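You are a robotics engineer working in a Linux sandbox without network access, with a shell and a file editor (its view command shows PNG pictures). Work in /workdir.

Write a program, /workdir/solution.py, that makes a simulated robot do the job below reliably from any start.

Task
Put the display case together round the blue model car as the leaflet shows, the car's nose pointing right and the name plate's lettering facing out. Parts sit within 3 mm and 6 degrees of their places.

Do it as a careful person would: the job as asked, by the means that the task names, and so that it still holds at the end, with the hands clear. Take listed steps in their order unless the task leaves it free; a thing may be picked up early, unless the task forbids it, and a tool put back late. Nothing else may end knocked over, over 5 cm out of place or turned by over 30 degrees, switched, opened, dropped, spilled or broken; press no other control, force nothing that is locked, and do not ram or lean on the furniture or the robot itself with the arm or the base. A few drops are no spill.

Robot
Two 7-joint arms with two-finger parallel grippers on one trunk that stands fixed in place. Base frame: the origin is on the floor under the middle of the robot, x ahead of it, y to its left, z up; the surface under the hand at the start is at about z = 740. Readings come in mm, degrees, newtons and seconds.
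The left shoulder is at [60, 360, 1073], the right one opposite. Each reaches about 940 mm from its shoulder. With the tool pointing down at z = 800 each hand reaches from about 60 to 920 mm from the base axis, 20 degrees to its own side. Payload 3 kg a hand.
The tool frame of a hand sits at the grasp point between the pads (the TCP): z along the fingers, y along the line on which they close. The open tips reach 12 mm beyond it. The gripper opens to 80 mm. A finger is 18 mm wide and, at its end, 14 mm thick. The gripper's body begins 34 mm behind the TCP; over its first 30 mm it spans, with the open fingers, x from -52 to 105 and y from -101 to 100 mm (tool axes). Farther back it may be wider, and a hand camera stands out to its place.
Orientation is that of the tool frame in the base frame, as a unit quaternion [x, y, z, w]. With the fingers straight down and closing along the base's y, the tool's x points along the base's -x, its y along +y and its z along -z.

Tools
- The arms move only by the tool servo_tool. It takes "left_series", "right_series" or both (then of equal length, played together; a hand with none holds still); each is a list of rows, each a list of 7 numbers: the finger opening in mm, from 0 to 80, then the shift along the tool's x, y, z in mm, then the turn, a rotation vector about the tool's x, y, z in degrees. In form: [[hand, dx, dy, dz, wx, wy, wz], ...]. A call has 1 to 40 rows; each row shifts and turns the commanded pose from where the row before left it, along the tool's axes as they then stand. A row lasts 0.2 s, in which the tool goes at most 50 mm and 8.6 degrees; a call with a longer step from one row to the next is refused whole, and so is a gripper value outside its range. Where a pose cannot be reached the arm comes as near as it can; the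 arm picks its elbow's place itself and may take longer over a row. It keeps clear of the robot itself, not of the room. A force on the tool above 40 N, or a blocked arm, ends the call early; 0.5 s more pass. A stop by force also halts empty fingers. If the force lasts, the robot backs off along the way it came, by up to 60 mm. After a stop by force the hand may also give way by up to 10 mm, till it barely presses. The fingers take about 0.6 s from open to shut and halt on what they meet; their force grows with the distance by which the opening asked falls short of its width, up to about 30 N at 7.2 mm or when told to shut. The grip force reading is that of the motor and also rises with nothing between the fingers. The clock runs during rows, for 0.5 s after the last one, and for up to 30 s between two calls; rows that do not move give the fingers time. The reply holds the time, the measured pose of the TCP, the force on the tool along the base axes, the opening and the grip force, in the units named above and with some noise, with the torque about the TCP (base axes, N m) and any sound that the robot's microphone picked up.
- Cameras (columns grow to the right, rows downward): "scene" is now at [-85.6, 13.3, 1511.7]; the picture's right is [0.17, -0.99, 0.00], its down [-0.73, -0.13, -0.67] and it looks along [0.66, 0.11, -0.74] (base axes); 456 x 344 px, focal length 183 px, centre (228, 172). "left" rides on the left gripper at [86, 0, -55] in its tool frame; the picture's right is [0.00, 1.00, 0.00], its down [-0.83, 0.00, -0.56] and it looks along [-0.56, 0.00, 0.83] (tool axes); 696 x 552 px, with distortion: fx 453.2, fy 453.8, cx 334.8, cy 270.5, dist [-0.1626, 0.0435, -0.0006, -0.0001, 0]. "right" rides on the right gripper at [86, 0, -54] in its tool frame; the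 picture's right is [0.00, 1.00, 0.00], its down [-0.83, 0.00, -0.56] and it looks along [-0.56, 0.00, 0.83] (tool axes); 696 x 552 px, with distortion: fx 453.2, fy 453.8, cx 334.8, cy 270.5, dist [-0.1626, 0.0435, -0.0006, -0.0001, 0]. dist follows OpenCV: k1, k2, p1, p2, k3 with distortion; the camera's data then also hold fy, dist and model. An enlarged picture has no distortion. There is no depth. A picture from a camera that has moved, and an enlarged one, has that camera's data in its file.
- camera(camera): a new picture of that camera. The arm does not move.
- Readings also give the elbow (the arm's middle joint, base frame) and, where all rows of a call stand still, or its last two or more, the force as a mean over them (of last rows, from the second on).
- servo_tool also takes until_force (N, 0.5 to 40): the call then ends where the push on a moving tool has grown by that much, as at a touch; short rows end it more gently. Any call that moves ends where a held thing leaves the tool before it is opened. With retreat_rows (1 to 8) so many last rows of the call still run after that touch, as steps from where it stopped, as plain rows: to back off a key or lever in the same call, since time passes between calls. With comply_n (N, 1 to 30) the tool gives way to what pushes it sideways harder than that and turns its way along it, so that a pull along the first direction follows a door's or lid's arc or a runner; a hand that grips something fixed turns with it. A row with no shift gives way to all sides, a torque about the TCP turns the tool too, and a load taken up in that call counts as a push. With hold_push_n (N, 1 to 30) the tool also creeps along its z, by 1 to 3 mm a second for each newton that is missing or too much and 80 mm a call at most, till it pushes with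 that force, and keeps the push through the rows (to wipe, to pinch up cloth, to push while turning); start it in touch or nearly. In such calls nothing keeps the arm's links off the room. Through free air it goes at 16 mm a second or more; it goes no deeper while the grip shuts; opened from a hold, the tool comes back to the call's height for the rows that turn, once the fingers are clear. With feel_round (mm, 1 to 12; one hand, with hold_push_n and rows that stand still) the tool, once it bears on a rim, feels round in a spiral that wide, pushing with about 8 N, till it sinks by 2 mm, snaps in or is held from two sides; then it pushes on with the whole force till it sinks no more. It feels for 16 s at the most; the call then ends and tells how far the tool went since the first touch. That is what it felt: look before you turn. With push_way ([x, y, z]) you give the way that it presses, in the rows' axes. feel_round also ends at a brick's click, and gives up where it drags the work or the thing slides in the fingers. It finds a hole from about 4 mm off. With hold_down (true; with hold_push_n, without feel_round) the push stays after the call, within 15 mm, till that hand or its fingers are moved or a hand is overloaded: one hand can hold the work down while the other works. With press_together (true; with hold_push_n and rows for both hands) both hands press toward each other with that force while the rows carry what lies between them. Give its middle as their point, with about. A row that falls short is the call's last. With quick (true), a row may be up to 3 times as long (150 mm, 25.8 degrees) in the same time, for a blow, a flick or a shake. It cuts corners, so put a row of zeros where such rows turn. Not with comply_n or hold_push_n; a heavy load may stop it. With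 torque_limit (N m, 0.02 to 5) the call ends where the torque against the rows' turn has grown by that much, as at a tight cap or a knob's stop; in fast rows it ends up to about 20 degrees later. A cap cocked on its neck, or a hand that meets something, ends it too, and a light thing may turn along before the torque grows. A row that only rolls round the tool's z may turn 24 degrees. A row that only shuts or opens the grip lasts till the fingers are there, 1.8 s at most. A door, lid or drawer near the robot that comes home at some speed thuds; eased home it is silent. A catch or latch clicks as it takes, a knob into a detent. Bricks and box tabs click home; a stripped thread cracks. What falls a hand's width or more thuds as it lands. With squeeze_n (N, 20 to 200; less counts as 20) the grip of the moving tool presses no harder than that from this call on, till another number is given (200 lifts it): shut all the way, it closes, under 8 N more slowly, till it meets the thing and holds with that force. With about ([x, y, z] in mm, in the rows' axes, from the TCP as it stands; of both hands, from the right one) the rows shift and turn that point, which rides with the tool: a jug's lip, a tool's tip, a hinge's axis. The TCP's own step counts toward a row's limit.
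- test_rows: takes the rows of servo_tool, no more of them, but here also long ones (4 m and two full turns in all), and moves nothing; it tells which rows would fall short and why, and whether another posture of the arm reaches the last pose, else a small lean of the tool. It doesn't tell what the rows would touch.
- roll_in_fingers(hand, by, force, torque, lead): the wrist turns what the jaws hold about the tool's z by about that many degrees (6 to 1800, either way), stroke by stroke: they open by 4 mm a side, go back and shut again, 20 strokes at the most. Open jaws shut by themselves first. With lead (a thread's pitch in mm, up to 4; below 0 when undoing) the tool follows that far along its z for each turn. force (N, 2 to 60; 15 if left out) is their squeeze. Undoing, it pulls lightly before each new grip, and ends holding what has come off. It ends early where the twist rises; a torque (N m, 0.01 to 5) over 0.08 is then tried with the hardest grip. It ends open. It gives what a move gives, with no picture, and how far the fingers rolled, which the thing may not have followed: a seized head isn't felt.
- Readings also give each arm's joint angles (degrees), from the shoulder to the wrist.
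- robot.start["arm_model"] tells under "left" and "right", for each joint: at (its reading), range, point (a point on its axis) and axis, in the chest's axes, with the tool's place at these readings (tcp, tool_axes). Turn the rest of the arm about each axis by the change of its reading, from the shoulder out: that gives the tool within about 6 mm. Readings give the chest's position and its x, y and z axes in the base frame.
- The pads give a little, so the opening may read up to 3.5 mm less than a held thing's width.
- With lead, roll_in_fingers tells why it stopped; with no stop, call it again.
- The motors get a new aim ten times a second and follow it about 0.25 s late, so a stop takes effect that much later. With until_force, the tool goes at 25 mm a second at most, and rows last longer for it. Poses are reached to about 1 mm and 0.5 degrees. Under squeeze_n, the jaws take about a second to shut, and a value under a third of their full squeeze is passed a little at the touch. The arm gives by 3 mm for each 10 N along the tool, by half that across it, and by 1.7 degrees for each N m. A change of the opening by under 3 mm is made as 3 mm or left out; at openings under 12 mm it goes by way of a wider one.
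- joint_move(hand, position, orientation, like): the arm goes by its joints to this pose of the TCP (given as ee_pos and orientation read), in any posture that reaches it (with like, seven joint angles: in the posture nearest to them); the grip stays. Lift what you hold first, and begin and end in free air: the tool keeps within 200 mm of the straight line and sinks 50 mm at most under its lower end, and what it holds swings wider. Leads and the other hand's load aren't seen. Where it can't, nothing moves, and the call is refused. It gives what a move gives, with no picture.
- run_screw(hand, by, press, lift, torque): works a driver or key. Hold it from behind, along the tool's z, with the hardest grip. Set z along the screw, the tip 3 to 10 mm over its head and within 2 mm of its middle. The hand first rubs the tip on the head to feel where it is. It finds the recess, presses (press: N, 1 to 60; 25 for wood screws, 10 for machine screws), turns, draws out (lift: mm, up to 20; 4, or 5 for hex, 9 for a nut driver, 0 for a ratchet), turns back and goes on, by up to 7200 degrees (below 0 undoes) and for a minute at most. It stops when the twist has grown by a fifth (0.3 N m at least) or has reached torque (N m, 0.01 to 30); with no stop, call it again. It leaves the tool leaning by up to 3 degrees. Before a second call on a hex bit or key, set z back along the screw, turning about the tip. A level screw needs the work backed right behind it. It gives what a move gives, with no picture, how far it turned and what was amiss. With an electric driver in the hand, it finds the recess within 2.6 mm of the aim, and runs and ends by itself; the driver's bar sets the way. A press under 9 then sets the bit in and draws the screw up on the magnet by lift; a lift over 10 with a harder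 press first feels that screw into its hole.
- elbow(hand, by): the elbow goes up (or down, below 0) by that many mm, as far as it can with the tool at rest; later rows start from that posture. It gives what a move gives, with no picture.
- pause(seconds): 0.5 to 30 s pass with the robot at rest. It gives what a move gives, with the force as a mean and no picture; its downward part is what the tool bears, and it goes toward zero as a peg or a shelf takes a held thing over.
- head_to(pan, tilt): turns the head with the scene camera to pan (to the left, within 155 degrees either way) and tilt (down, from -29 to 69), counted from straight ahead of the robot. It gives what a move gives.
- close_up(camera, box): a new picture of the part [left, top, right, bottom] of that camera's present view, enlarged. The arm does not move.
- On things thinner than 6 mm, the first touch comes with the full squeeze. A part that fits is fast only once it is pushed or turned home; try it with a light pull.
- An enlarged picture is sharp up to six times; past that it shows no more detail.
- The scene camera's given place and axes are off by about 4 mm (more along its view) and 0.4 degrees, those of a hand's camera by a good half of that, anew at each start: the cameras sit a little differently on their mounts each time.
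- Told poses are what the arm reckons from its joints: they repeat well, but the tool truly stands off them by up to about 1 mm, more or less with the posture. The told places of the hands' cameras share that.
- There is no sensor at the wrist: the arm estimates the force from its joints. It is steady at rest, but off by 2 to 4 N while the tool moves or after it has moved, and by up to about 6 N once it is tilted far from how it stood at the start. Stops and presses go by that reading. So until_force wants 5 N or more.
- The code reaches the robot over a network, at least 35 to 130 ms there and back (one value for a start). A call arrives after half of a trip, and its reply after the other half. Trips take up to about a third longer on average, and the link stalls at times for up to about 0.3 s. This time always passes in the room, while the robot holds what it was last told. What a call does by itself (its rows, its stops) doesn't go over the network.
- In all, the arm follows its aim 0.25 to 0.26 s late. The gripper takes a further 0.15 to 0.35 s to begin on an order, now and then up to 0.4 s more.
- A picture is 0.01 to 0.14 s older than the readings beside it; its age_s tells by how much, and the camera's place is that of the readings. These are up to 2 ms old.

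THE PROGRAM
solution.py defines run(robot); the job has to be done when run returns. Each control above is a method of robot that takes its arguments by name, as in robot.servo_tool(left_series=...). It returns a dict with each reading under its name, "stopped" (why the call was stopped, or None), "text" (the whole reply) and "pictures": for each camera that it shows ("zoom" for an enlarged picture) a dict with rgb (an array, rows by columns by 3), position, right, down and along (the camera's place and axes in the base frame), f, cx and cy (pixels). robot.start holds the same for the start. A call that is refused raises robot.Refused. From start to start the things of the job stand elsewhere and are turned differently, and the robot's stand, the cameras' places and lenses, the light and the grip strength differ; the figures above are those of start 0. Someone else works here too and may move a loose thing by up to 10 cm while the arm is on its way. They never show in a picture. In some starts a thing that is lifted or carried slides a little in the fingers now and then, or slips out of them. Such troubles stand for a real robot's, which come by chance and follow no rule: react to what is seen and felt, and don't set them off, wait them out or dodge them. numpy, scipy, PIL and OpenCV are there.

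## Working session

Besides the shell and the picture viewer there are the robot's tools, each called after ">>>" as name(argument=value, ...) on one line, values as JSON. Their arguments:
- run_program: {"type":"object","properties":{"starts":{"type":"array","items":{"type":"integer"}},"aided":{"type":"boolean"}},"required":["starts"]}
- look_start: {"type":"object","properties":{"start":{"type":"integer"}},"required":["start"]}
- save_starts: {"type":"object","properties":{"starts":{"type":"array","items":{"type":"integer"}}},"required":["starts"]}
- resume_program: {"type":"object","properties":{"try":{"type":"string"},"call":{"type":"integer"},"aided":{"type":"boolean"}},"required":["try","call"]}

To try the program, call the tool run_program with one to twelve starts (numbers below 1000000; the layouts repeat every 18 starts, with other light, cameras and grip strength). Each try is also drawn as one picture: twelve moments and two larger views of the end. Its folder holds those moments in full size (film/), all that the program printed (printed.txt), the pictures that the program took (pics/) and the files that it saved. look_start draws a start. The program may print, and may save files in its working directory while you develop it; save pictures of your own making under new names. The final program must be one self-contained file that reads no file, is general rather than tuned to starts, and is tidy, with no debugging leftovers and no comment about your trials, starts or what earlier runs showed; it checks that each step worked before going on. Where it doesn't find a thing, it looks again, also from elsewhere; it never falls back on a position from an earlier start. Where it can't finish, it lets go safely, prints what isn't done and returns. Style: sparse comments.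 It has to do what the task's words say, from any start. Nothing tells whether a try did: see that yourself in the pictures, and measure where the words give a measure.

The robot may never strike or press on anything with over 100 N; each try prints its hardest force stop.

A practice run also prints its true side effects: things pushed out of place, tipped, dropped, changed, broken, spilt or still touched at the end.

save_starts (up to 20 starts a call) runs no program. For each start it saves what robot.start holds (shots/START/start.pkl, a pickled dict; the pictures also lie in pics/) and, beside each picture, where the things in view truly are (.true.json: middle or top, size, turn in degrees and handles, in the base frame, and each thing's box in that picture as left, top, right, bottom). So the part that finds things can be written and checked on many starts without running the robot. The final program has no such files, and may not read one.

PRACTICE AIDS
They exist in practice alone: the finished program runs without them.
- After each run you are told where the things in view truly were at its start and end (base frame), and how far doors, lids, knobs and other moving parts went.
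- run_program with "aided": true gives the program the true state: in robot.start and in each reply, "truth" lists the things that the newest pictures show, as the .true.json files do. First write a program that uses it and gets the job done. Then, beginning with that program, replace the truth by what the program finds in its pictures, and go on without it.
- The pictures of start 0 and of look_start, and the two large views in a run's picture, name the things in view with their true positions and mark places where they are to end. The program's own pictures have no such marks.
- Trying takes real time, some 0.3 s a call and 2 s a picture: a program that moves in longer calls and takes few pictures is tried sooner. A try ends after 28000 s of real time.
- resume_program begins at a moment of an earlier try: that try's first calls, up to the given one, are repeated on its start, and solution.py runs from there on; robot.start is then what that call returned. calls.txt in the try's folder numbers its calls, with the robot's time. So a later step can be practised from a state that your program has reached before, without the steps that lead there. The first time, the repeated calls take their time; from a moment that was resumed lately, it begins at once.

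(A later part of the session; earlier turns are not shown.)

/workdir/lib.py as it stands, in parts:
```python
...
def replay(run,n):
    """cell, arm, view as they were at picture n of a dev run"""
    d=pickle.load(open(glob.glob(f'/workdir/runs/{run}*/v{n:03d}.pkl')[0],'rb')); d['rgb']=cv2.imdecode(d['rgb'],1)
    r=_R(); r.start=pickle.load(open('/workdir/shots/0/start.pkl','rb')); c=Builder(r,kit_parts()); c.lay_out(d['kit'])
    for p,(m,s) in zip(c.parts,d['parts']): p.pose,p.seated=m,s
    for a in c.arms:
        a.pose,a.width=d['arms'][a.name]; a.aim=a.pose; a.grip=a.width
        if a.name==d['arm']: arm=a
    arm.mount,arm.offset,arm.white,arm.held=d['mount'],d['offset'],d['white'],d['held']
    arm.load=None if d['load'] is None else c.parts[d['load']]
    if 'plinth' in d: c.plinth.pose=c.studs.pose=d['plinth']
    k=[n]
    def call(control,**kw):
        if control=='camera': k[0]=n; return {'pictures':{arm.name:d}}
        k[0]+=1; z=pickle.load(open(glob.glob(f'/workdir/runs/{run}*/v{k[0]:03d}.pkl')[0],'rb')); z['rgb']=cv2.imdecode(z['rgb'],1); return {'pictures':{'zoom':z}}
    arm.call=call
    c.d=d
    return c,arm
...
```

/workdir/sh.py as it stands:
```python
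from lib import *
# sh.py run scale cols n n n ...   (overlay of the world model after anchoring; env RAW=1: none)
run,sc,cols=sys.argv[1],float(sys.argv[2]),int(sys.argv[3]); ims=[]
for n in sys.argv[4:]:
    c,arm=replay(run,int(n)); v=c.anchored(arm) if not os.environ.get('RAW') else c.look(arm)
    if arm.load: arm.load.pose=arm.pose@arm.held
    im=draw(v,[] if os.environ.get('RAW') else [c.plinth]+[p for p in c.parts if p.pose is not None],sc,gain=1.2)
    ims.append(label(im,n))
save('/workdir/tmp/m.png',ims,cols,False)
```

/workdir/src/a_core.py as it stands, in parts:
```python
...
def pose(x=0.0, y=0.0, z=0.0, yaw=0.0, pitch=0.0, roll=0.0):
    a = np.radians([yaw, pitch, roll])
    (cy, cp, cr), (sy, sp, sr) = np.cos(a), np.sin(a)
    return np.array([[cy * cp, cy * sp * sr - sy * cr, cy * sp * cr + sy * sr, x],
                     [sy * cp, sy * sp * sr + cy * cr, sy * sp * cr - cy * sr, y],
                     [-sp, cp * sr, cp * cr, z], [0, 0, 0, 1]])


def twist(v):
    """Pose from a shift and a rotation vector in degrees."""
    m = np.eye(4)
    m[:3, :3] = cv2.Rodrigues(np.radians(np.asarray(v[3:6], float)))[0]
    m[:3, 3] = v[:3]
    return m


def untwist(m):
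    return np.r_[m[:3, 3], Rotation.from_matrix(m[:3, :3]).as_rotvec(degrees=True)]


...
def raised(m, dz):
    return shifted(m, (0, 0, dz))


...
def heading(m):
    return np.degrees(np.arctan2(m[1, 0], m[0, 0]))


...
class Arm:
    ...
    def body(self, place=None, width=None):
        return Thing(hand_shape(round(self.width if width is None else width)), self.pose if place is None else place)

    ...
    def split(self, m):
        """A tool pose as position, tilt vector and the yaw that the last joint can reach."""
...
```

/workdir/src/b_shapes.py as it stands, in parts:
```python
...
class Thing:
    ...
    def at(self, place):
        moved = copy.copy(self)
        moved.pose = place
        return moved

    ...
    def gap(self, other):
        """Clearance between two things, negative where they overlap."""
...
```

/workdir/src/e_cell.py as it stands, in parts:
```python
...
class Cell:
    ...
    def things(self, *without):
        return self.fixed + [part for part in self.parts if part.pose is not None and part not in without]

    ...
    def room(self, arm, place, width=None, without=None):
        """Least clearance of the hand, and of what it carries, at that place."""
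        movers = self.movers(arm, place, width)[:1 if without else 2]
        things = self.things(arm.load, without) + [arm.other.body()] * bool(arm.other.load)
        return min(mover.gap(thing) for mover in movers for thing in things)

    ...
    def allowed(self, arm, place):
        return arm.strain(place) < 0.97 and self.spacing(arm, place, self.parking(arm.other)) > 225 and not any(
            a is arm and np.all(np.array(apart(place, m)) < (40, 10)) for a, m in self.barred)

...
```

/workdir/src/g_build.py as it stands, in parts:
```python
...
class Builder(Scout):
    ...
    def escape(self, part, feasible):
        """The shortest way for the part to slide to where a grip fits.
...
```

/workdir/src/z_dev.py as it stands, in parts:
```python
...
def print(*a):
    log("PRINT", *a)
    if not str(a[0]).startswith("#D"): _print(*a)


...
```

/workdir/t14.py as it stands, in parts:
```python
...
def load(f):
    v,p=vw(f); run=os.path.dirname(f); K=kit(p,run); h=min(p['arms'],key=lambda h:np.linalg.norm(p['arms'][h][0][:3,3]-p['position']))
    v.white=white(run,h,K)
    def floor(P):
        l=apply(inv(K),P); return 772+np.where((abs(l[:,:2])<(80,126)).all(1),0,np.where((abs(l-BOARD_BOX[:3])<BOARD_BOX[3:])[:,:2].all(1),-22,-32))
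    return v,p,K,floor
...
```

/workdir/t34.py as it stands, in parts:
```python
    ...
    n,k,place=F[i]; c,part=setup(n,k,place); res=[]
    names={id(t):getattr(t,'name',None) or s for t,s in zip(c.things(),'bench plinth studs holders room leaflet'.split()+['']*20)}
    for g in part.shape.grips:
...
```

```bash
cd /workdir && awk '$2>=464 && $2<=494' runs/040_start9/calls.txt | tr '\n' ';'; RAW=1 python sh.py 040_start9 0.9 2 82 83; for r in runs/03[45]*/log.txt runs/04*/log.txt; do grep -h -A2 " nudge " $r | grep -v "^--" | grep "nudge\|limit" | cut -c1-150; done
```

```text
307 466.2 s servo_tool;308 466.3 s camera;309 476.6 s servo_tool;310 476.9 s test_rows;311 483.3 s servo_tool;312 486.6 s servo_tool;313 489.3 s servo_tool;314 491.2 s servo_tool;315 492.8 s servo_tool; 894 #171 nudge short pane left [718.36 193.66 787.19 0. 15. 0. 0. ] [718.36 113.66 787.19 0. 15. 0. -0. ]
 957 #179 nudge short pane left [ 726.81 119.26 776.53 -15. 0. 0. -180. ] [ 726.81 -20.74 776.53 -15. 0. 0. -180. ]
1099 #197 nudge short pane right [723.17 -58.97 776.88 15. 0. 0. 120. ] [723.17 -38.97 776.88 15. 0. 0. 120. ]
1163 #205 nudge short pane right [723.35 -40.69 776.32 15. 0. 0. 120. ] [723.35 -60.69 776.32 15. 0. 0. 120. ]
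1222 #213 nudge short pane right [714.75 -62.5 773.71 0. 0. 0. 120. ] [731.09 -80.16 773.71 0. 0. 0. 132. ]
1283 #221 nudge short pane right [734.39 -47.64 774.68 0. 0. 0. 120. ] [747.73 -47.64 774.68 0. 0. 0. 140. ]
1352 #229 nudge short pane right [739.78 -56.21 777.28 -10.61 -10.61 -0. 150. ] [754.44 -48.95 777.28 -6.34 -13.59 -0. 170. ]
1410 #237 nudge short pane right [748.08 -42.3 776.05 0. 0. 0. 120. ] [748.08 -52.3 776.05 0. 0. 0. 160. ]
 389 #79 nudge corner post left [773.57 48.56 778.95 -0. -30. -0. -30. ] [772.31 33.94 778.95 19.28 -22.98 0. 10. ]
 466 #87 nudge corner post left [771.11 48.96 782.5 -0. -30. -0. -30. ] [768.38 21.79 782.5 19.28 -22.98 0. 10. ]
 540 #95 nudge corner post left [767.21 20.93 771.15 -10.61 -10.61 -0. 0. ] [767.21 40.93 771.15 -10.61 -10.61 -0. 0. ]
 621 #103 nudge corner post left [755.84 56.56 776.46 0. -0. 0. 0. ] [740.84 30.58 776.46 0. -0. 0. 0. ]
 693 #111 nudge corner post left [742.14 22.66 778.87 -15. -0. -0. 0. ] [762.14 22.66 778.87 -15. -0. -0. 0. ]
 768 #119 nudge corner post left [757.94 21.01 779.11 -15. -0. -0. 0. ] [740.62 11.01 779.11 -15. -0. -0. 0. ]
 104 #18 nudge name plate left [526.4 225.97 774.5 0. -0. 0. 60. ] [405.15 155.97 774.5 0. -0. 0. 60. ]
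 177 #26 nudge name plate left [447.02 179.79 774.2 0. -0. 0. 0. ] [407.02 179.79 774.2 0. -0. 0. 0. ]
 266 #34 nudge name plate left [444.2 179.56 773.64 0. -0. 0. 0. ] [384.2 179.56 773.64 0. -0. 0. 0. ]
 361 #42 nudge name plate left [440.38 179.38 772.68 0. -0. 0. -0. ] [405.74 199.38 772.68 0. -0. 0. -0. ]
 456 #50 nudge name plate left [421.59 189.17 769.4 0. -0. 0. 0. ] [386.95 209.17 769.4 0. -0. 0. 0. ]
 543 #58 nudge name plate left [420.39 189.03 769.21 0. -0. 0. 0. ] [390.39 189.03 769.21 0. -0. 0. 18. ]
 646 #66 nudge name plate left [410.11 190.41 763.98 0. -0. 0. 0. ] [390.11 155.77 763.98 0. -0. 0. 0. ]
 736 #74 nudge name plate left [389.27 157.13 764.13 0. -0. 0. 0. ] [389.27 137.13 764.13 0. -0. 0. 0. ]
 830 #82 nudge name plate left [388.63 138.85 764.1 0. -0. 0. 0. ] [388.63 118.85 764.1 0. -0. 0. 0. ]
 918 #90 nudge name plate left [388.77 120.67 764.19 0. -0. 0. -0. ] [388.77 100.67 764.19 0. -0. 0. 0. ]
1012 #98 nudge name plate left [389.54 102.05 764.09 0. -0. 0. 0. ] [389.54 82.05 764.09 0. -0. 0. -0. ]
1101 #106 nudge name plate left [390.12 84.14 764.11 0. -0. 0. 0. ] [390.12 64.14 764.11 0. -0. 0. -0. ]
1191 #114 nudge name plate left [388.91 64.35 764.24 0. -0. 0. 0. ] [388.91 44.35 764.24 0. -0. 0. 0. ]
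1293 #125 nudge name plate left [390.17 46.73 762.67 0. -0. 0. 0. ] [390.17 26.73 762.67 0. -0. 0. 0. ]
1720 #198 nudge corner post left [ 724.74 100.23 795.95 15. 0. 0. -150. ] [660.72 59.02 795.95 -0. 15. 0. -60. ]
1789 #206 nudge corner post right [665.54 67.5 776.2 0. -0. 0. 90. ] [669.29 73.99 776.2 0. 0. 0. 120. ]
1857 #214 nudge corner post right [667.87 67.62 776.11 0. -0. 0. 90. ] [667.87 27.62 776.11 0. 0. 0. 114. ]
 364 #72 nudge long pane left [478.74 70.07 762. 0. -0. 0. -0. ] [442.74 46.07 762. 0. -0. 0. 0. ]
 438 #80 nudge long pane left [464.15 62.08 755.28 0. -0. 0. 0. ] [440.15 50.08 755.28 0. -0. 0. 0. ]
 456 #80 nudged [-0.45 0.92 0.2 -0.34 -0.34 -0.23] [3.4 2. 6.3]
 692 #118 nudge short pane left [ 600.91 -119.44 777.62 0. -0. 0. 60. ] [ 636.91 -131.44 777.62 0. -0. 0. 60. ]
 753 #126 nudge short pane right [ 617.49 -119.82 765.59 0. -0. 0. 60. ] [ 641.49 -131.82 765.59 0. -0. 0. 60. ]
 767 #126 nudged [ 0.33 0.6 0. -0.11 0.2 -0. ] [-3.5 -0.4 5.4]
 405 #77 nudge long pane left [489.29 -5.97 763.38 0. -0. 0. 0. ] [441.29 -65.97 763.38 0. -0. 0. 0. ]
 474 #85 nudge long pane left [450.8 -57.47 755.05 0. -0. 0. 0. ] [438.8 -81.47 755.05 0. -0. 0. 0. ]
 494 #85 nudged [-1.9 -0.73 0.1 -0. 0.11 -0.34] [1. 0.5 4.4]
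 272 #55 nudge corner post left [773.38 120.81 781.44 -0. 0. 0. -90. ] [761.38 96.81 781.44 -0. 0. 0. -90. ]
 289 #55 nudged [ 0.69 0.42 3.7 -0.16 0. -0. ] [2. 3.1 4.9]
 711 #134 nudge long pane right [ 632.45 -218.46 766.22 0. -0. 0. 90. ] [ 608.45 -230.46 766.22 0. -0. 0. 90. ]
 817 #150 nudge long pane right [ 630.64 -200.18 766.16 0. -0. 0. 90. ] [ 606.64 -212.18 766.16 0. -0. 0. 90. ]
 831 #150 nudged [-2.48 -0.66 -0.1 0.16 -0.16 -0.16] [2.9 4.5 5.6]
1260 #233 nudge long pane right [ 631.71 -274.74 774.76 0. -0. 0. 0. ] [ 583.71 -274.74 774.76 0. -0. 0. 0. ]
 466 #82 nudge corner post right [ 442.96 -135.27 778.45 -15. -0. -0. 60. ] [ 480.46 -139.82 778.45 -14.49 -3.88 -0. 75. ]
 489 #82 !! servo_tool right stopped in row 11 (right hand): the force on the tool passed its limit at 172 N (the readings are from after the stop); t
 489 #82 nudged [ 9.05 26.26 -2.97 -1.08 -0.23 0.04] [-0.6 3.2 4.8]
 520 #87 nudge corner post right [ 437.89 -127.93 775.16 0. -0. 0. 90. ] [ 473.89 -127.93 775.16 0. -0. 0. 90. ]
 538 #87 nudged [0.37 0.59 0. 0. 0. 0.4 ] [-3.8 -0.1 6.7]
 567 #92 nudge corner post right [ 467.26 -127.84 775.21 0. -0. 0. 90. ] [ 274.61 -134.62 775.21 0. 0. 0. 105. ]
```

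View /workdir/tmp/m.png

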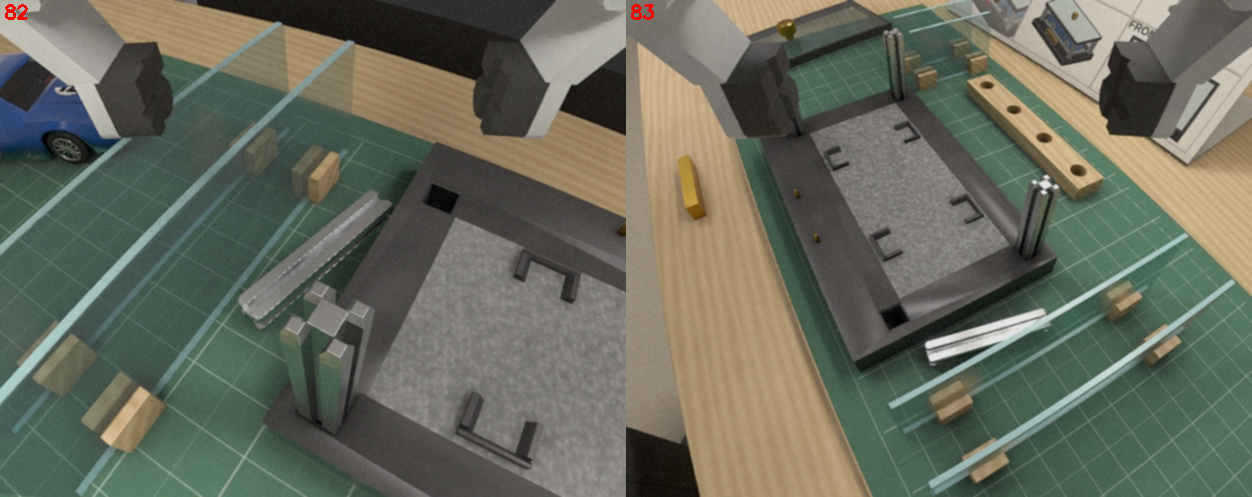

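```bash
cd /workdir && cat > tmp/a.py <<'E'
from lib import *
c,arm=replay('040_start9',82)
part=c.parts[3]; part.pose=c.kit@twist([4.08,-147.09,-15,-61.93,79.68,-79.67]); c.barred=[]
for a in c.arms: a.load=None
names={id(t):getattr(t,'name',None) or s for t,s in zip(c.things(),'bench plinth studs holders room leaflet'.split()+['']*20)}
def steps(press, way):
    arm, place = press
    places = (raised(motion @ place, min(0, end[2, 3] - part.pose[2, 3])) for motion, end in way)
    return len(list(itertools.takewhile(lambda m: c.allowed(arm, m) and c.room(arm, m, 0, part) > 1, places)))
presses = list(c.presses(part))
slide = c.escape(part, lambda way: any(steps(press, way) == len(way) for press in presses))
arm, place = max(presses, key=lambda press: steps(press, slide))
print(len(slide),steps((arm,place),slide))
way=[m@place for m,_ in slide[:steps((arm,place),slide)]]
arm.aim=way[0]
for i,m in enumerate([way[0]]+arm.way(way[1:],4.5,3)):
    print(i,arm.split(m).round(),sorted((round(float(arm.body(m,0).gap(t)),1),names[id(t)]) for t in c.things(part))[:3])
for m,e in slide: print(untwist(inv(c.kit)@e)[:3].round(),[round(float(part.at(e).gap(t)),1) for t in (c.plinth,c.holders)],end=' ')
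E
python tmp/a.py
```

```text
13 5
0 [ 443. -135.  778.  -15.   -0.   -0.   60.] [(2.1, 'long pane'), (6.8, 'plinth'), (7.9, 'holders')]
1 [ 443. -136.  778.  -15.   -1.   -0.   62.] [(2.1, 'long pane'), (7.3, 'holders'), (7.9, 'plinth')]
2 [ 443. -137.  778.  -15.   -1.   -0.   64.] [(2.0, 'long pane'), (6.7, 'holders'), (9.0, 'plinth')]
3 [ 444. -137.  778.  -15.   -2.   -0.   66.] [(2.0, 'long pane'), (5.9, 'holders'), (10.1, 'plinth')]
4 [ 444. -138.  778.  -15.   -2.   -0.   69.] [(2.0, 'long pane'), (5.1, 'holders'), (11.3, 'plinth')]
5 [ 444. -139.  778.  -15.   -3.   -0.   71.] [(2.1, 'long pane'), (4.3, 'holders'), (12.4, 'plinth')]
6 [ 444. -139.  778.  -15.   -3.   -0.   73.] [(2.1, 'long pane'), (3.4, 'holders'), (13.4, 'bench')]
7 [ 444. -140.  778.  -14.   -4.   -0.   75.] [(2.2, 'long pane'), (2.4, 'holders'), (13.4, 'bench')]
8 [ 448. -140.  778.  -14.   -4.   -0.   75.] [(2.2, 'long pane'), (3.4, 'holders'), (13.4, 'bench')]
9 [ 452. -140.  778.  -14.   -4.   -0.   75.] [(2.2, 'long pane'), (7.0, 'holders'), (13.4, 'bench')]
10 [ 456. -140.  778.  -14.   -4.   -0.   75.] [(2.2, 'long pane'), (10.9, 'holders'), (13.4, 'bench')]
11 [ 460. -140.  778.  -14.   -4.   -0.   75.] [(2.2, 'long pane'), (13.4, 'bench'), (14.4, 'plinth')]
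12 [ 464. -140.  778.  -14.   -4.   -0.   75.] [(2.2, 'long pane'), (13.4, 'bench'), (14.4, 'plinth')]
13 [ 468. -140.  778.  -14.   -4.   -0.   75.] [(2.2, 'long pane'), (13.4, 'bench'), (13.8, 'corner post')]
14 [ 472. -140.  778.  -14.   -4.   -0.   75.] [(2.2, 'long pane'), (12.7, 'corner post'), (13.4, 'bench')]
15 [ 476. -140.  778.  -14.   -4.   -0.   75.] [(2.2, 'long pane'), (11.7, 'corner post'), (13.4, 'bench')]
16 [ 480. -140.  778.  -14.   -4.   -0.   75.] [(2.2, 'long pane'), (8.0, 'corner post'), (13.4, 'bench')]
[   4. -147.  -15.] [3.6, 18.8] [   4. -147.  -15.] [13.6, 11.4] [  16. -147.  -15.] [13.5, 11.4] [  28. -147.  -15.] [13.5, 11.4] [  40. -147.  -15.] [13.6, 12.6] [  52. -147.  -15.] [13.7, 12.5] [  64. -147.  -15.] [13.8, 12.3] [  76. -147.  -15.] [14.0, 12.2] [  88. -147.  -15.] [14.1, 12.0] [ 100. -147.  -15.] [14.3, 11.9] [ 112. -147.  -15.] [14.4, 11.8] [ 124. -147.  -15.] [14.5, 11.6] [ 136. -135.  -15.] [12.5, 23.5] 
```

```bash
cd /workdir && python ev.py 040_start1 150 | awk '/start11|start15/{exit} {print}' | cut -c1-140 | head -64
```

```text
== 040_start1 ['1619 #297 END elbow -374.10 cpu 272.80']
  80 #14 inspect name plate 55 [0.82] [-0.13 0.29 0.72 0.02 3.6 -0.01] [0. 0. 0.] SLID
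  192 #37 INJECT post 4 [583.9 37.1 891.7]
  221 #42 FOUND post [ 97. -40. -0.] tilt 68 true 68 err [ 0.1 0.7 -0.4]
  221 #42 plan post left 1.29 2.45
  349 #65 INJECT car 6 [ 518.9 -188.8 924.5]
  377 #70 FOUND car [ 79. -376. -3.] tilt 5 true 5 err [-0.5 -0. -0.1]
  456 #83 INJECT long pane 11 [507. 34. 946.5]
  478 #87 anchor right 619 0.36 [-0.99 -0.11 -0.48 -0.05 0.36 0.37] [0.12 0.2 0.33]
  483 #88 FOUND long pane [ 15. -109. 65.] tilt 62 true 62 err [-1.1 -1.1 0.7]
  483 #88 plan long pane right 0.54 2.60
  506 #92 anchor right 306 0.36 [-0.43 0.21 1.59 -0.24 0.68 0.23] [0.19 0.29 0.43]
  506 #92 the plinth has moved
  512 #93 anchor right 705 0.14 [-0.29 1.77 -1.35 -0.19 -0.01 -0.3 ] [0.14 0.28 0.42]
  516 #94 anchor right 514 0.13 [ 0.49 0.14 0.59 0.12 -0.11 0.22] [0.19 0.24 0.37]
  523 #95 anchor right 499 0.28 [-2.04 -0.89 -0.04 0.05 -0.18 -0.17] [0.52 0.21 0.56]
  528 #96 anchor right 673 0.18 [ 0.55 -1.72 -0.2 0.06 -0.12 0.17] [0.22 0.2 0.39]
  533 #97 anchor right 161 0.12 [-1.7 3.11 -0.64 -0.06 -0.05 0.34] [0.75 0.67 0.75]
  536 #98 anchor right 739 0.18 [-3.21 0.56 1.01 0.04 0.12 -0.32] [0.16 0.19 0.32]
  536 #98 recognise long pane
  543 #99 anchor right 484 0.16 [ 0.17 0.08 -2.18 0.11 0.18 -0.22] [0.13 0.2 0.29]
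  549 #100 anchor right 337 0.32 [ 2.21 -3.66 -1.51 0.14 -0.31 -0.45] [0.34 0.41 0.55]
  552 #101 anchor right 700 0.12 [ 3.45 -0.87 -2.86 -0.01 -0.18 -0.05] [0.34 0.44 0.51]
  556 #102 anchor right 235 0.30 [-2.89 -1.22 4.24 0.15 0.04 0.27] [0.5 0.45 0.61]
  562 #103 anchor right 706 0.08 [ 0.17 1.42 -0.42 0.05 -0.03 0.19] [0.3 0.19 0.31]
  565 #104 anchor right 599 0.26 [-1.6 1.05 -1.23 0.06 0.14 0.14] [0.51 0.24 0.63]
  567 #105 anchor right 545 0.18 [-0.82 -0.24 -0.49 -0.1 0.13 -0.11] [0.15 0.23 0.43]
  567 #105 recognise long pane
  571 #106 anchor right 452 0.29 [-0.06 -2.38 -1.79 0.05 0.04 0.16] [0.82 0.59 0.8 ]
  571 #106 recognise long pane
  575 #107 anchor left 456 0.25 [ 2. 1.26 -0.65 0. -0.04 -0.15] [0.26 0.41 0.45]
  575 #107 recognise long pane
  578 #108 anchor right 272 0.25 [-0.82 -3.37 -0.64 0.04 0. 0.04] [0.6 0.75 0.97]
  583 #109 anchor left 590 0.19 [-0.94 2.97 1.19 -0.1 0.25 -0.09] [0.21 0.45 0.52]
  588 #110 recognise long pane
  607 #113 anchor left 270 0.36 [ 1.37 1.48 0.98 -0.08 0.19 -0.14] [0.64 0.91 0.92]
  612 #114 recognise long pane
  642 #120 FOUND long pane [ 4. -249. -20.] tilt 90 true 0 err [-28.5 -34.1 -32.6]
  679 #125 INJECT long pane 13 [438. 48.2 947.9]
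  692 #128 anchor right 418 0.38 [-3.84 0.3 0.93 0.17 -0.25 -0.51] [0.42 0.22 0.61]
  700 #129 anchor right 592 0.30 [-2.06 0.13 1.35 -0.4 0.14 0.31] [0.1 0.21 0.3 ]
  706 #130 FOUND long pane [ -13. -123. 32.] tilt 35 true 35 err [-0. 0.6 0.3]
  706 #130 plan long pane right 0.42 2.60
  712 #131 anchor right 744 0.35 [-1.8 0.77 1.33 -0.24 0.26 0.37] [0.09 0.18 0.26]
  723 #133 anchor right 482 0.34 [-2.57 -1.23 2.94 0.14 0.05 -0.07] [0.33 0.17 0.46]
  729 #134 anchor right 323 0.33 [-0.24 -1.35 -0.63 0.32 -0.07 0.54] [0.42 0.14 0.22]
  729 #134 the plinth has moved
  732 #135 anchor right 724 0.35 [-0.13 4.11 0.99 0.07 0.25 0.12] [0.15 0.19 0.3 ]
  750 #138 anchor right 580 0.29 [-0.07 -1.49 1.21 -0.27 0.02 0.28] [0.1 0.21 0.3 ]
  757 #139 anchor right 391 0.36 [ 0.31 -1.16 1.2 -0.43 0.18 -0.14] [0.27 0.16 0.45]
  757 #139 FOUND long pane [ -13. -124. 31.] tilt 35 true 35 err [-0.2 -0.5 -0.1]
  757 #139 plan long pane left 0.43 2.60
  771 #141 anchor left 413 0.53 [ 1.47 2.08 3.65 0.01 -0.7 -0.3 ] [0.09 0.31 0.28]
  808 #148 down True 9.14 [-1.09 -0.58 9.14 0.02 0.61 0.15] [-0.8 0.3 1.1]
  811 #148 the long pane did not go home
  818 #152 inspect long pane 117 [0.67 0.51 0.9 0.8 ] [ 1.25 -0.38 0.16 -0.13 20.08 -0.17] [ 0.57 -0.34 1.39] SLID
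  836 #157 plan long pane right 1.16 6.00
  870 #162 touch [-0.35 -0.33 1.88 0.03 -0.13 0.2 ]
  873 #162 grip 59.10 [-0.35 -0.13 1.98 0.03 -0.13 0.2 ]
  876 #162 the grip on the long pane failed
  910 #167 recognise long pane
  942 #173 FOUND long pane [ 30. -78. 1.] tilt 90 true 80 err [ -0.3 6.5 -23. ]
  942 #173 plan long pane right 0.85 6.00
  968 #178 grip 59.10 [ 0. 0.11 6.36 0.05 -0.15 0.05]
```

```bash
cd /workdir && grep " track " runs/040_start1/log.txt | cut -c1-90 | awk '$4>0.4' | head -24; python - <<'E'
from lib import *
last=None
for n in range(80,297):
    d=pickle.load(open(f'runs/040_start1/v{n:03d}.pkl','rb'))
    T=[t for t in d['truth'] or [] if 'plinth' in t['name']]
    if T:
        s=(tuple(T[0]['centre']),T[0]['yaw'],tuple(d['plinth'][:3,3].round()),round(heading(d['plinth']),1))
        if s!=last: print(n,*[np.array(v) for v in s])
        last=s
E
python sh.py 040_start1 0.9 2 87 92
```

```text
 463 #85 track 0.59 [-0.07 -0.75 -0.31 -0. -0.02 0.07]
 478 #87 track 0.48 [-1.73 0.42 -0.78 -0.01 -0.01 0.07]
 506 #92 track 0.54 [ -5.56 -27.2 0.03 0. 0.01 -1.6 ]
 516 #94 track 0.45 [ 5.66 -3.89 0.08 -0. -0. 1.69]
 523 #95 track 0.65 [ -2.12 -10.46 -0.61 0.03 -0.01 -0.18]
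 533 #97 track 0.67 [-2.76 15.09 -0.01 0. 0. 0.28]
 543 #99 track 0.41 [ 5.14 -5.65 -0.37 0. 0. -0.25]
 549 #100 track 0.62 [-10.56 -3.44 -1.5 -0.01 0. -0.1 ]
 556 #102 track 0.54 [ -4.96 -11.48 -0.73 0. 0. -0.07]
 562 #103 track 0.49 [20.13 12.45 2.89 0. -0.01 -0.04]
 565 #104 track 0.57 [ -1.31 -14.96 -0.32 0.02 -0.01 0.1 ]
 571 #106 track 0.65 [-0.31 -3.35 -0.8 0.03 -0.01 0.15]
 575 #107 track 0.53 [ 1.54 -3.43 -0.5 -0.01 0.01 -0.21]
 578 #108 track 0.71 [-13.29 -3.8 -0.05 0. -0.01 0.01]
 583 #109 track 0.45 [15.9 20.69 0.69 0.01 0.01 -0.01]
 607 #113 track 0.77 [ 0.36 26.05 0.53 0. -0.02 -0.07]
 712 #131 track 0.47 [-2.37 1.55 0.5 -0.02 -0.02 -0. ]
 723 #133 track 0.51 [-2.23 -0.09 3.49 0.02 0.06 -0.11]
 729 #134 track 0.65 [-2.02 -4.7 0.47 0. -0. 0.17]
 732 #135 track 0.55 [ 0.03 6.12 -0.17 0. 0. -0.13]
 750 #138 track 0.41 [-11.84 -0.35 -0.08 -0.02 -0. 0.01]
 757 #139 track 0.64 [ 0.72 -1.53 -0.31 0.01 0. 0.03]
1452 #265 track 0.46 [-1.01 4.57 0.03 -0. -0. -0.22]
1475 #269 track 0.64 [ 1.75 0.98 -0.28 -0.01 -0.02 0.08]
80 [457. 115. 765.] -90.0 [457. 115. 772.] 0.0
93 [457. 115. 765.] -90.0 [451.  88. 772.] -1.6
95 [457. 115. 765.] -90.0 [457.  84. 772.] 0.1
96 [457. 115. 765.] -90.0 [455.  73. 772.] -0.0
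98 [457. 115. 765.] -90.0 [452.  89. 772.] 0.2
101 [457. 115. 765.] -90.0 [442.  85. 772.] 0.1
103 [457. 115. 765.] -90.0 [437.  74. 772.] 0.1
104 [457. 115. 765.] -90.0 [457.  86. 772.] 0.0
105 [457. 115. 765.] -90.0 [456.  71. 772.] 0.1
109 [457. 115. 765.] -90.0 [442.  67. 772.] 0.1
110 [457. 115. 765.] -90.0 [458.  88. 772.] 0.1
116 [457. 115. 765.] -90.0 [458. 114. 772.] 0.1
135 [457. 115. 765.] -90.0 [456. 109. 772.] 0.2
136 [457. 115. 765.] -90.0 [456. 115. 772.] 0.1
266 [457. 115. 765.] -90.0 [455. 120. 772.] -0.1
274 [457. 115. 765.] -90.0 [455. 113. 772.] -0.1
278 [457. 115. 765.] -90.0 [450. 116. 772.] -0.0
284 [457. 115. 765.] -90.0 [457. 115. 772.] 0.1
anchor left 370 0.7472369407118512 [ 0.48  0.1  -0.92  0.02 -0.02  0.06] [0.26 0.13 0.38]
anchor right 120 0.8130654326079181 [ 0.09  0.27  0.18  0.03  0.04 -0.09] [0.62 1.26 0.99]
```

View /workdir/tmp/m.png

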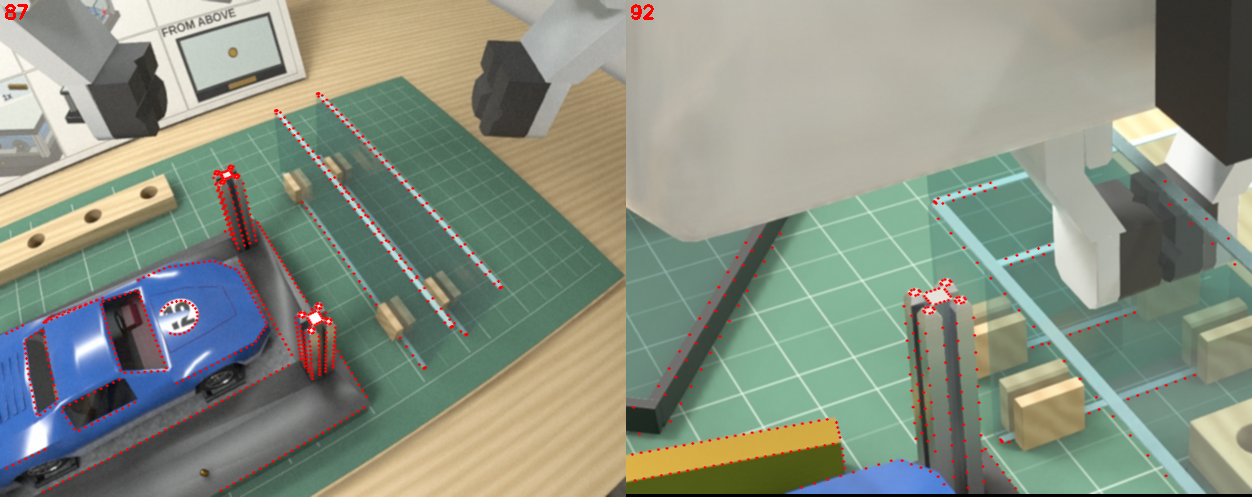

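```bash
cd /workdir && sed -i 's#runs/{run}\*/v#runs/{run}/v#g' lib.py && python sh.py 040_start1 0.9 2 87 92 172 173; grep -l "plinth has moved" runs/*/log.txt
```

```text
anchor right 619 0.35926802077184594 [-0.99 -0.11 -0.48 -0.05  0.36  0.37] [0.12 0.2  0.33]
track 0.4832962185260993 [-1.73  0.42 -0.78 -0.01 -0.01  0.07]
anchor right 306 0.3584579161198651 [-0.43  0.21  1.59 -0.24  0.68  0.23] [0.19 0.29 0.43]
track 0.53888732650157 [ -5.56 -27.2    0.03   0.     0.01  -1.6 ]
runs/033_start3/log.txt
runs/040_start1/log.txtTraceback (most recent call last):
  File "/workdir/sh.py", line 5, in <module>
    c,arm=replay(run,int(n)); v=c.anchored(arm) if not os.environ.get('RAW') else c.look(arm)
                                ~~~~~~~~~~^^^^^
  File "/workdir/src/e_cell.py", line 202, in anchored
    self.track_plinth(view)
    ~~~~~~~~~~~~~~~~~^^^^^^
  File "/workdir/src/e_cell.py", line 212, in track_plinth
    raise Trouble("the plinth has moved")
lib.Trouble: the plinth has moved
```

View /workdir/tmp/m.png

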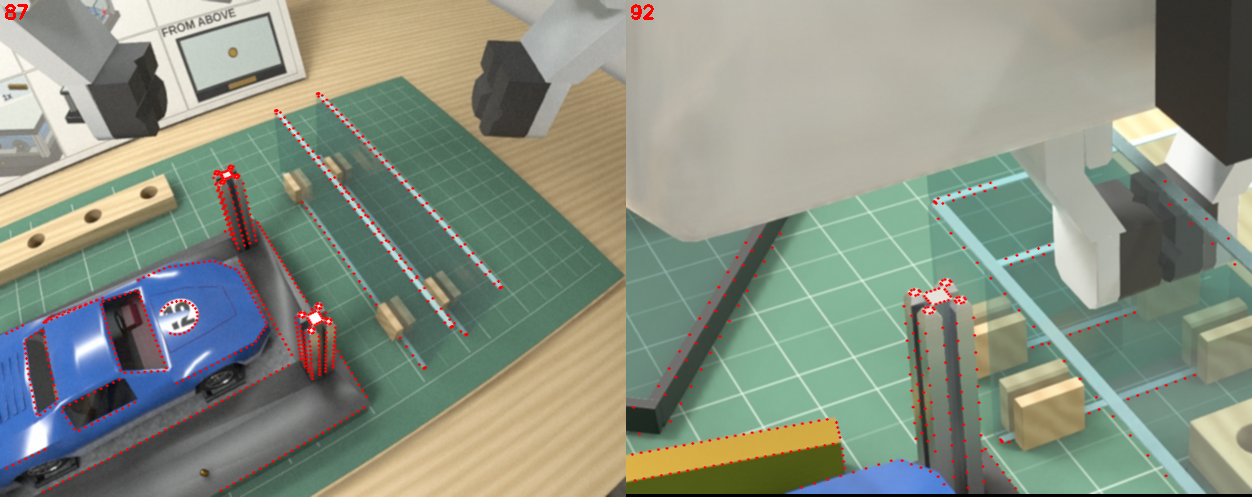

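```bash
cd /workdir && sed -i 's/c,arm=replay(run,int(n)); v=/c,arm=replay(run,int(n)); c.track_plinth=lambda *a:0; v=/' sh.py && python sh.py 040_start1 0.9 2 87 92 172 173; grep -B3 -A3 "plinth has moved" runs/033_start3/log.txt | cut -c1-130 | head -20; grep -h " anchor " runs/036*/log.txt runs/04*/log.txt | awk '$5>150{print $6}' | python -c "
import sys,numpy as np; v=np.array([float(x) for x in sys.stdin]); print(len(v),np.percentile(v,[1,3,5,10,50]))"; for s in runs/036*/ runs/040*/; do grep -h " anchor " $s/log.txt | awk '$5>150{print $6}' | sort -n | awk '{a[NR]=$1} END{printf "%s/%s ",a[1],a[int(NR/2)]}'; done
```

```text
anchor right 619 0.35926802077184594 [-0.99 -0.11 -0.48 -0.05  0.36  0.37] [0.12 0.2  0.33]
anchor right 306 0.3584579161198651 [-0.43  0.21  1.59 -0.24  0.68  0.23] [0.19 0.29 0.43]
anchor right 217 0.552390901848064 [ 0.29 -1.3  -0.38  0.11  0.06  0.54] [0.73 1.01 0.86]
anchor right 526 0.5647339108809258 [-0.77  0.11  0.31  0.5   0.41  0.14] [0.07 0.13 0.14]
 352 #74 PRINT the corner post did not go home
 360 #75 anchor left 153 0.35 [-1.21 0.22 1.98 -0.02 0.06 -0.08] [0.37 0.3 0.64]
 360 #75 track 0.54 [12.12 10.18 -3.08 0.02 0.05 -0.08]
 360 #75 PRINT the plinth has moved
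d(place, entry + 30) @ inv(arm.held))
    ~~~~~~~~~~~^^^^^^^^^^^^^^^^^^^^^^^^^^^^^^^^^^^^^^^^^^^^^^^^
  File "solution.py", line 1050, in travel
1674 [0.2873 0.38   0.4465 0.52   0.71  ]
0.44/0.76 0.50/0.73 0.49/0.71 0.52/0.77 0.50/0.71 0.49/0.73 0.40/0.72 0.41/0.66 0.50/0.72 0.08/0.53 0.31/0.67 0.57/0.77 0.43/0.63 0.51/0.76 0.32/0.75 
```

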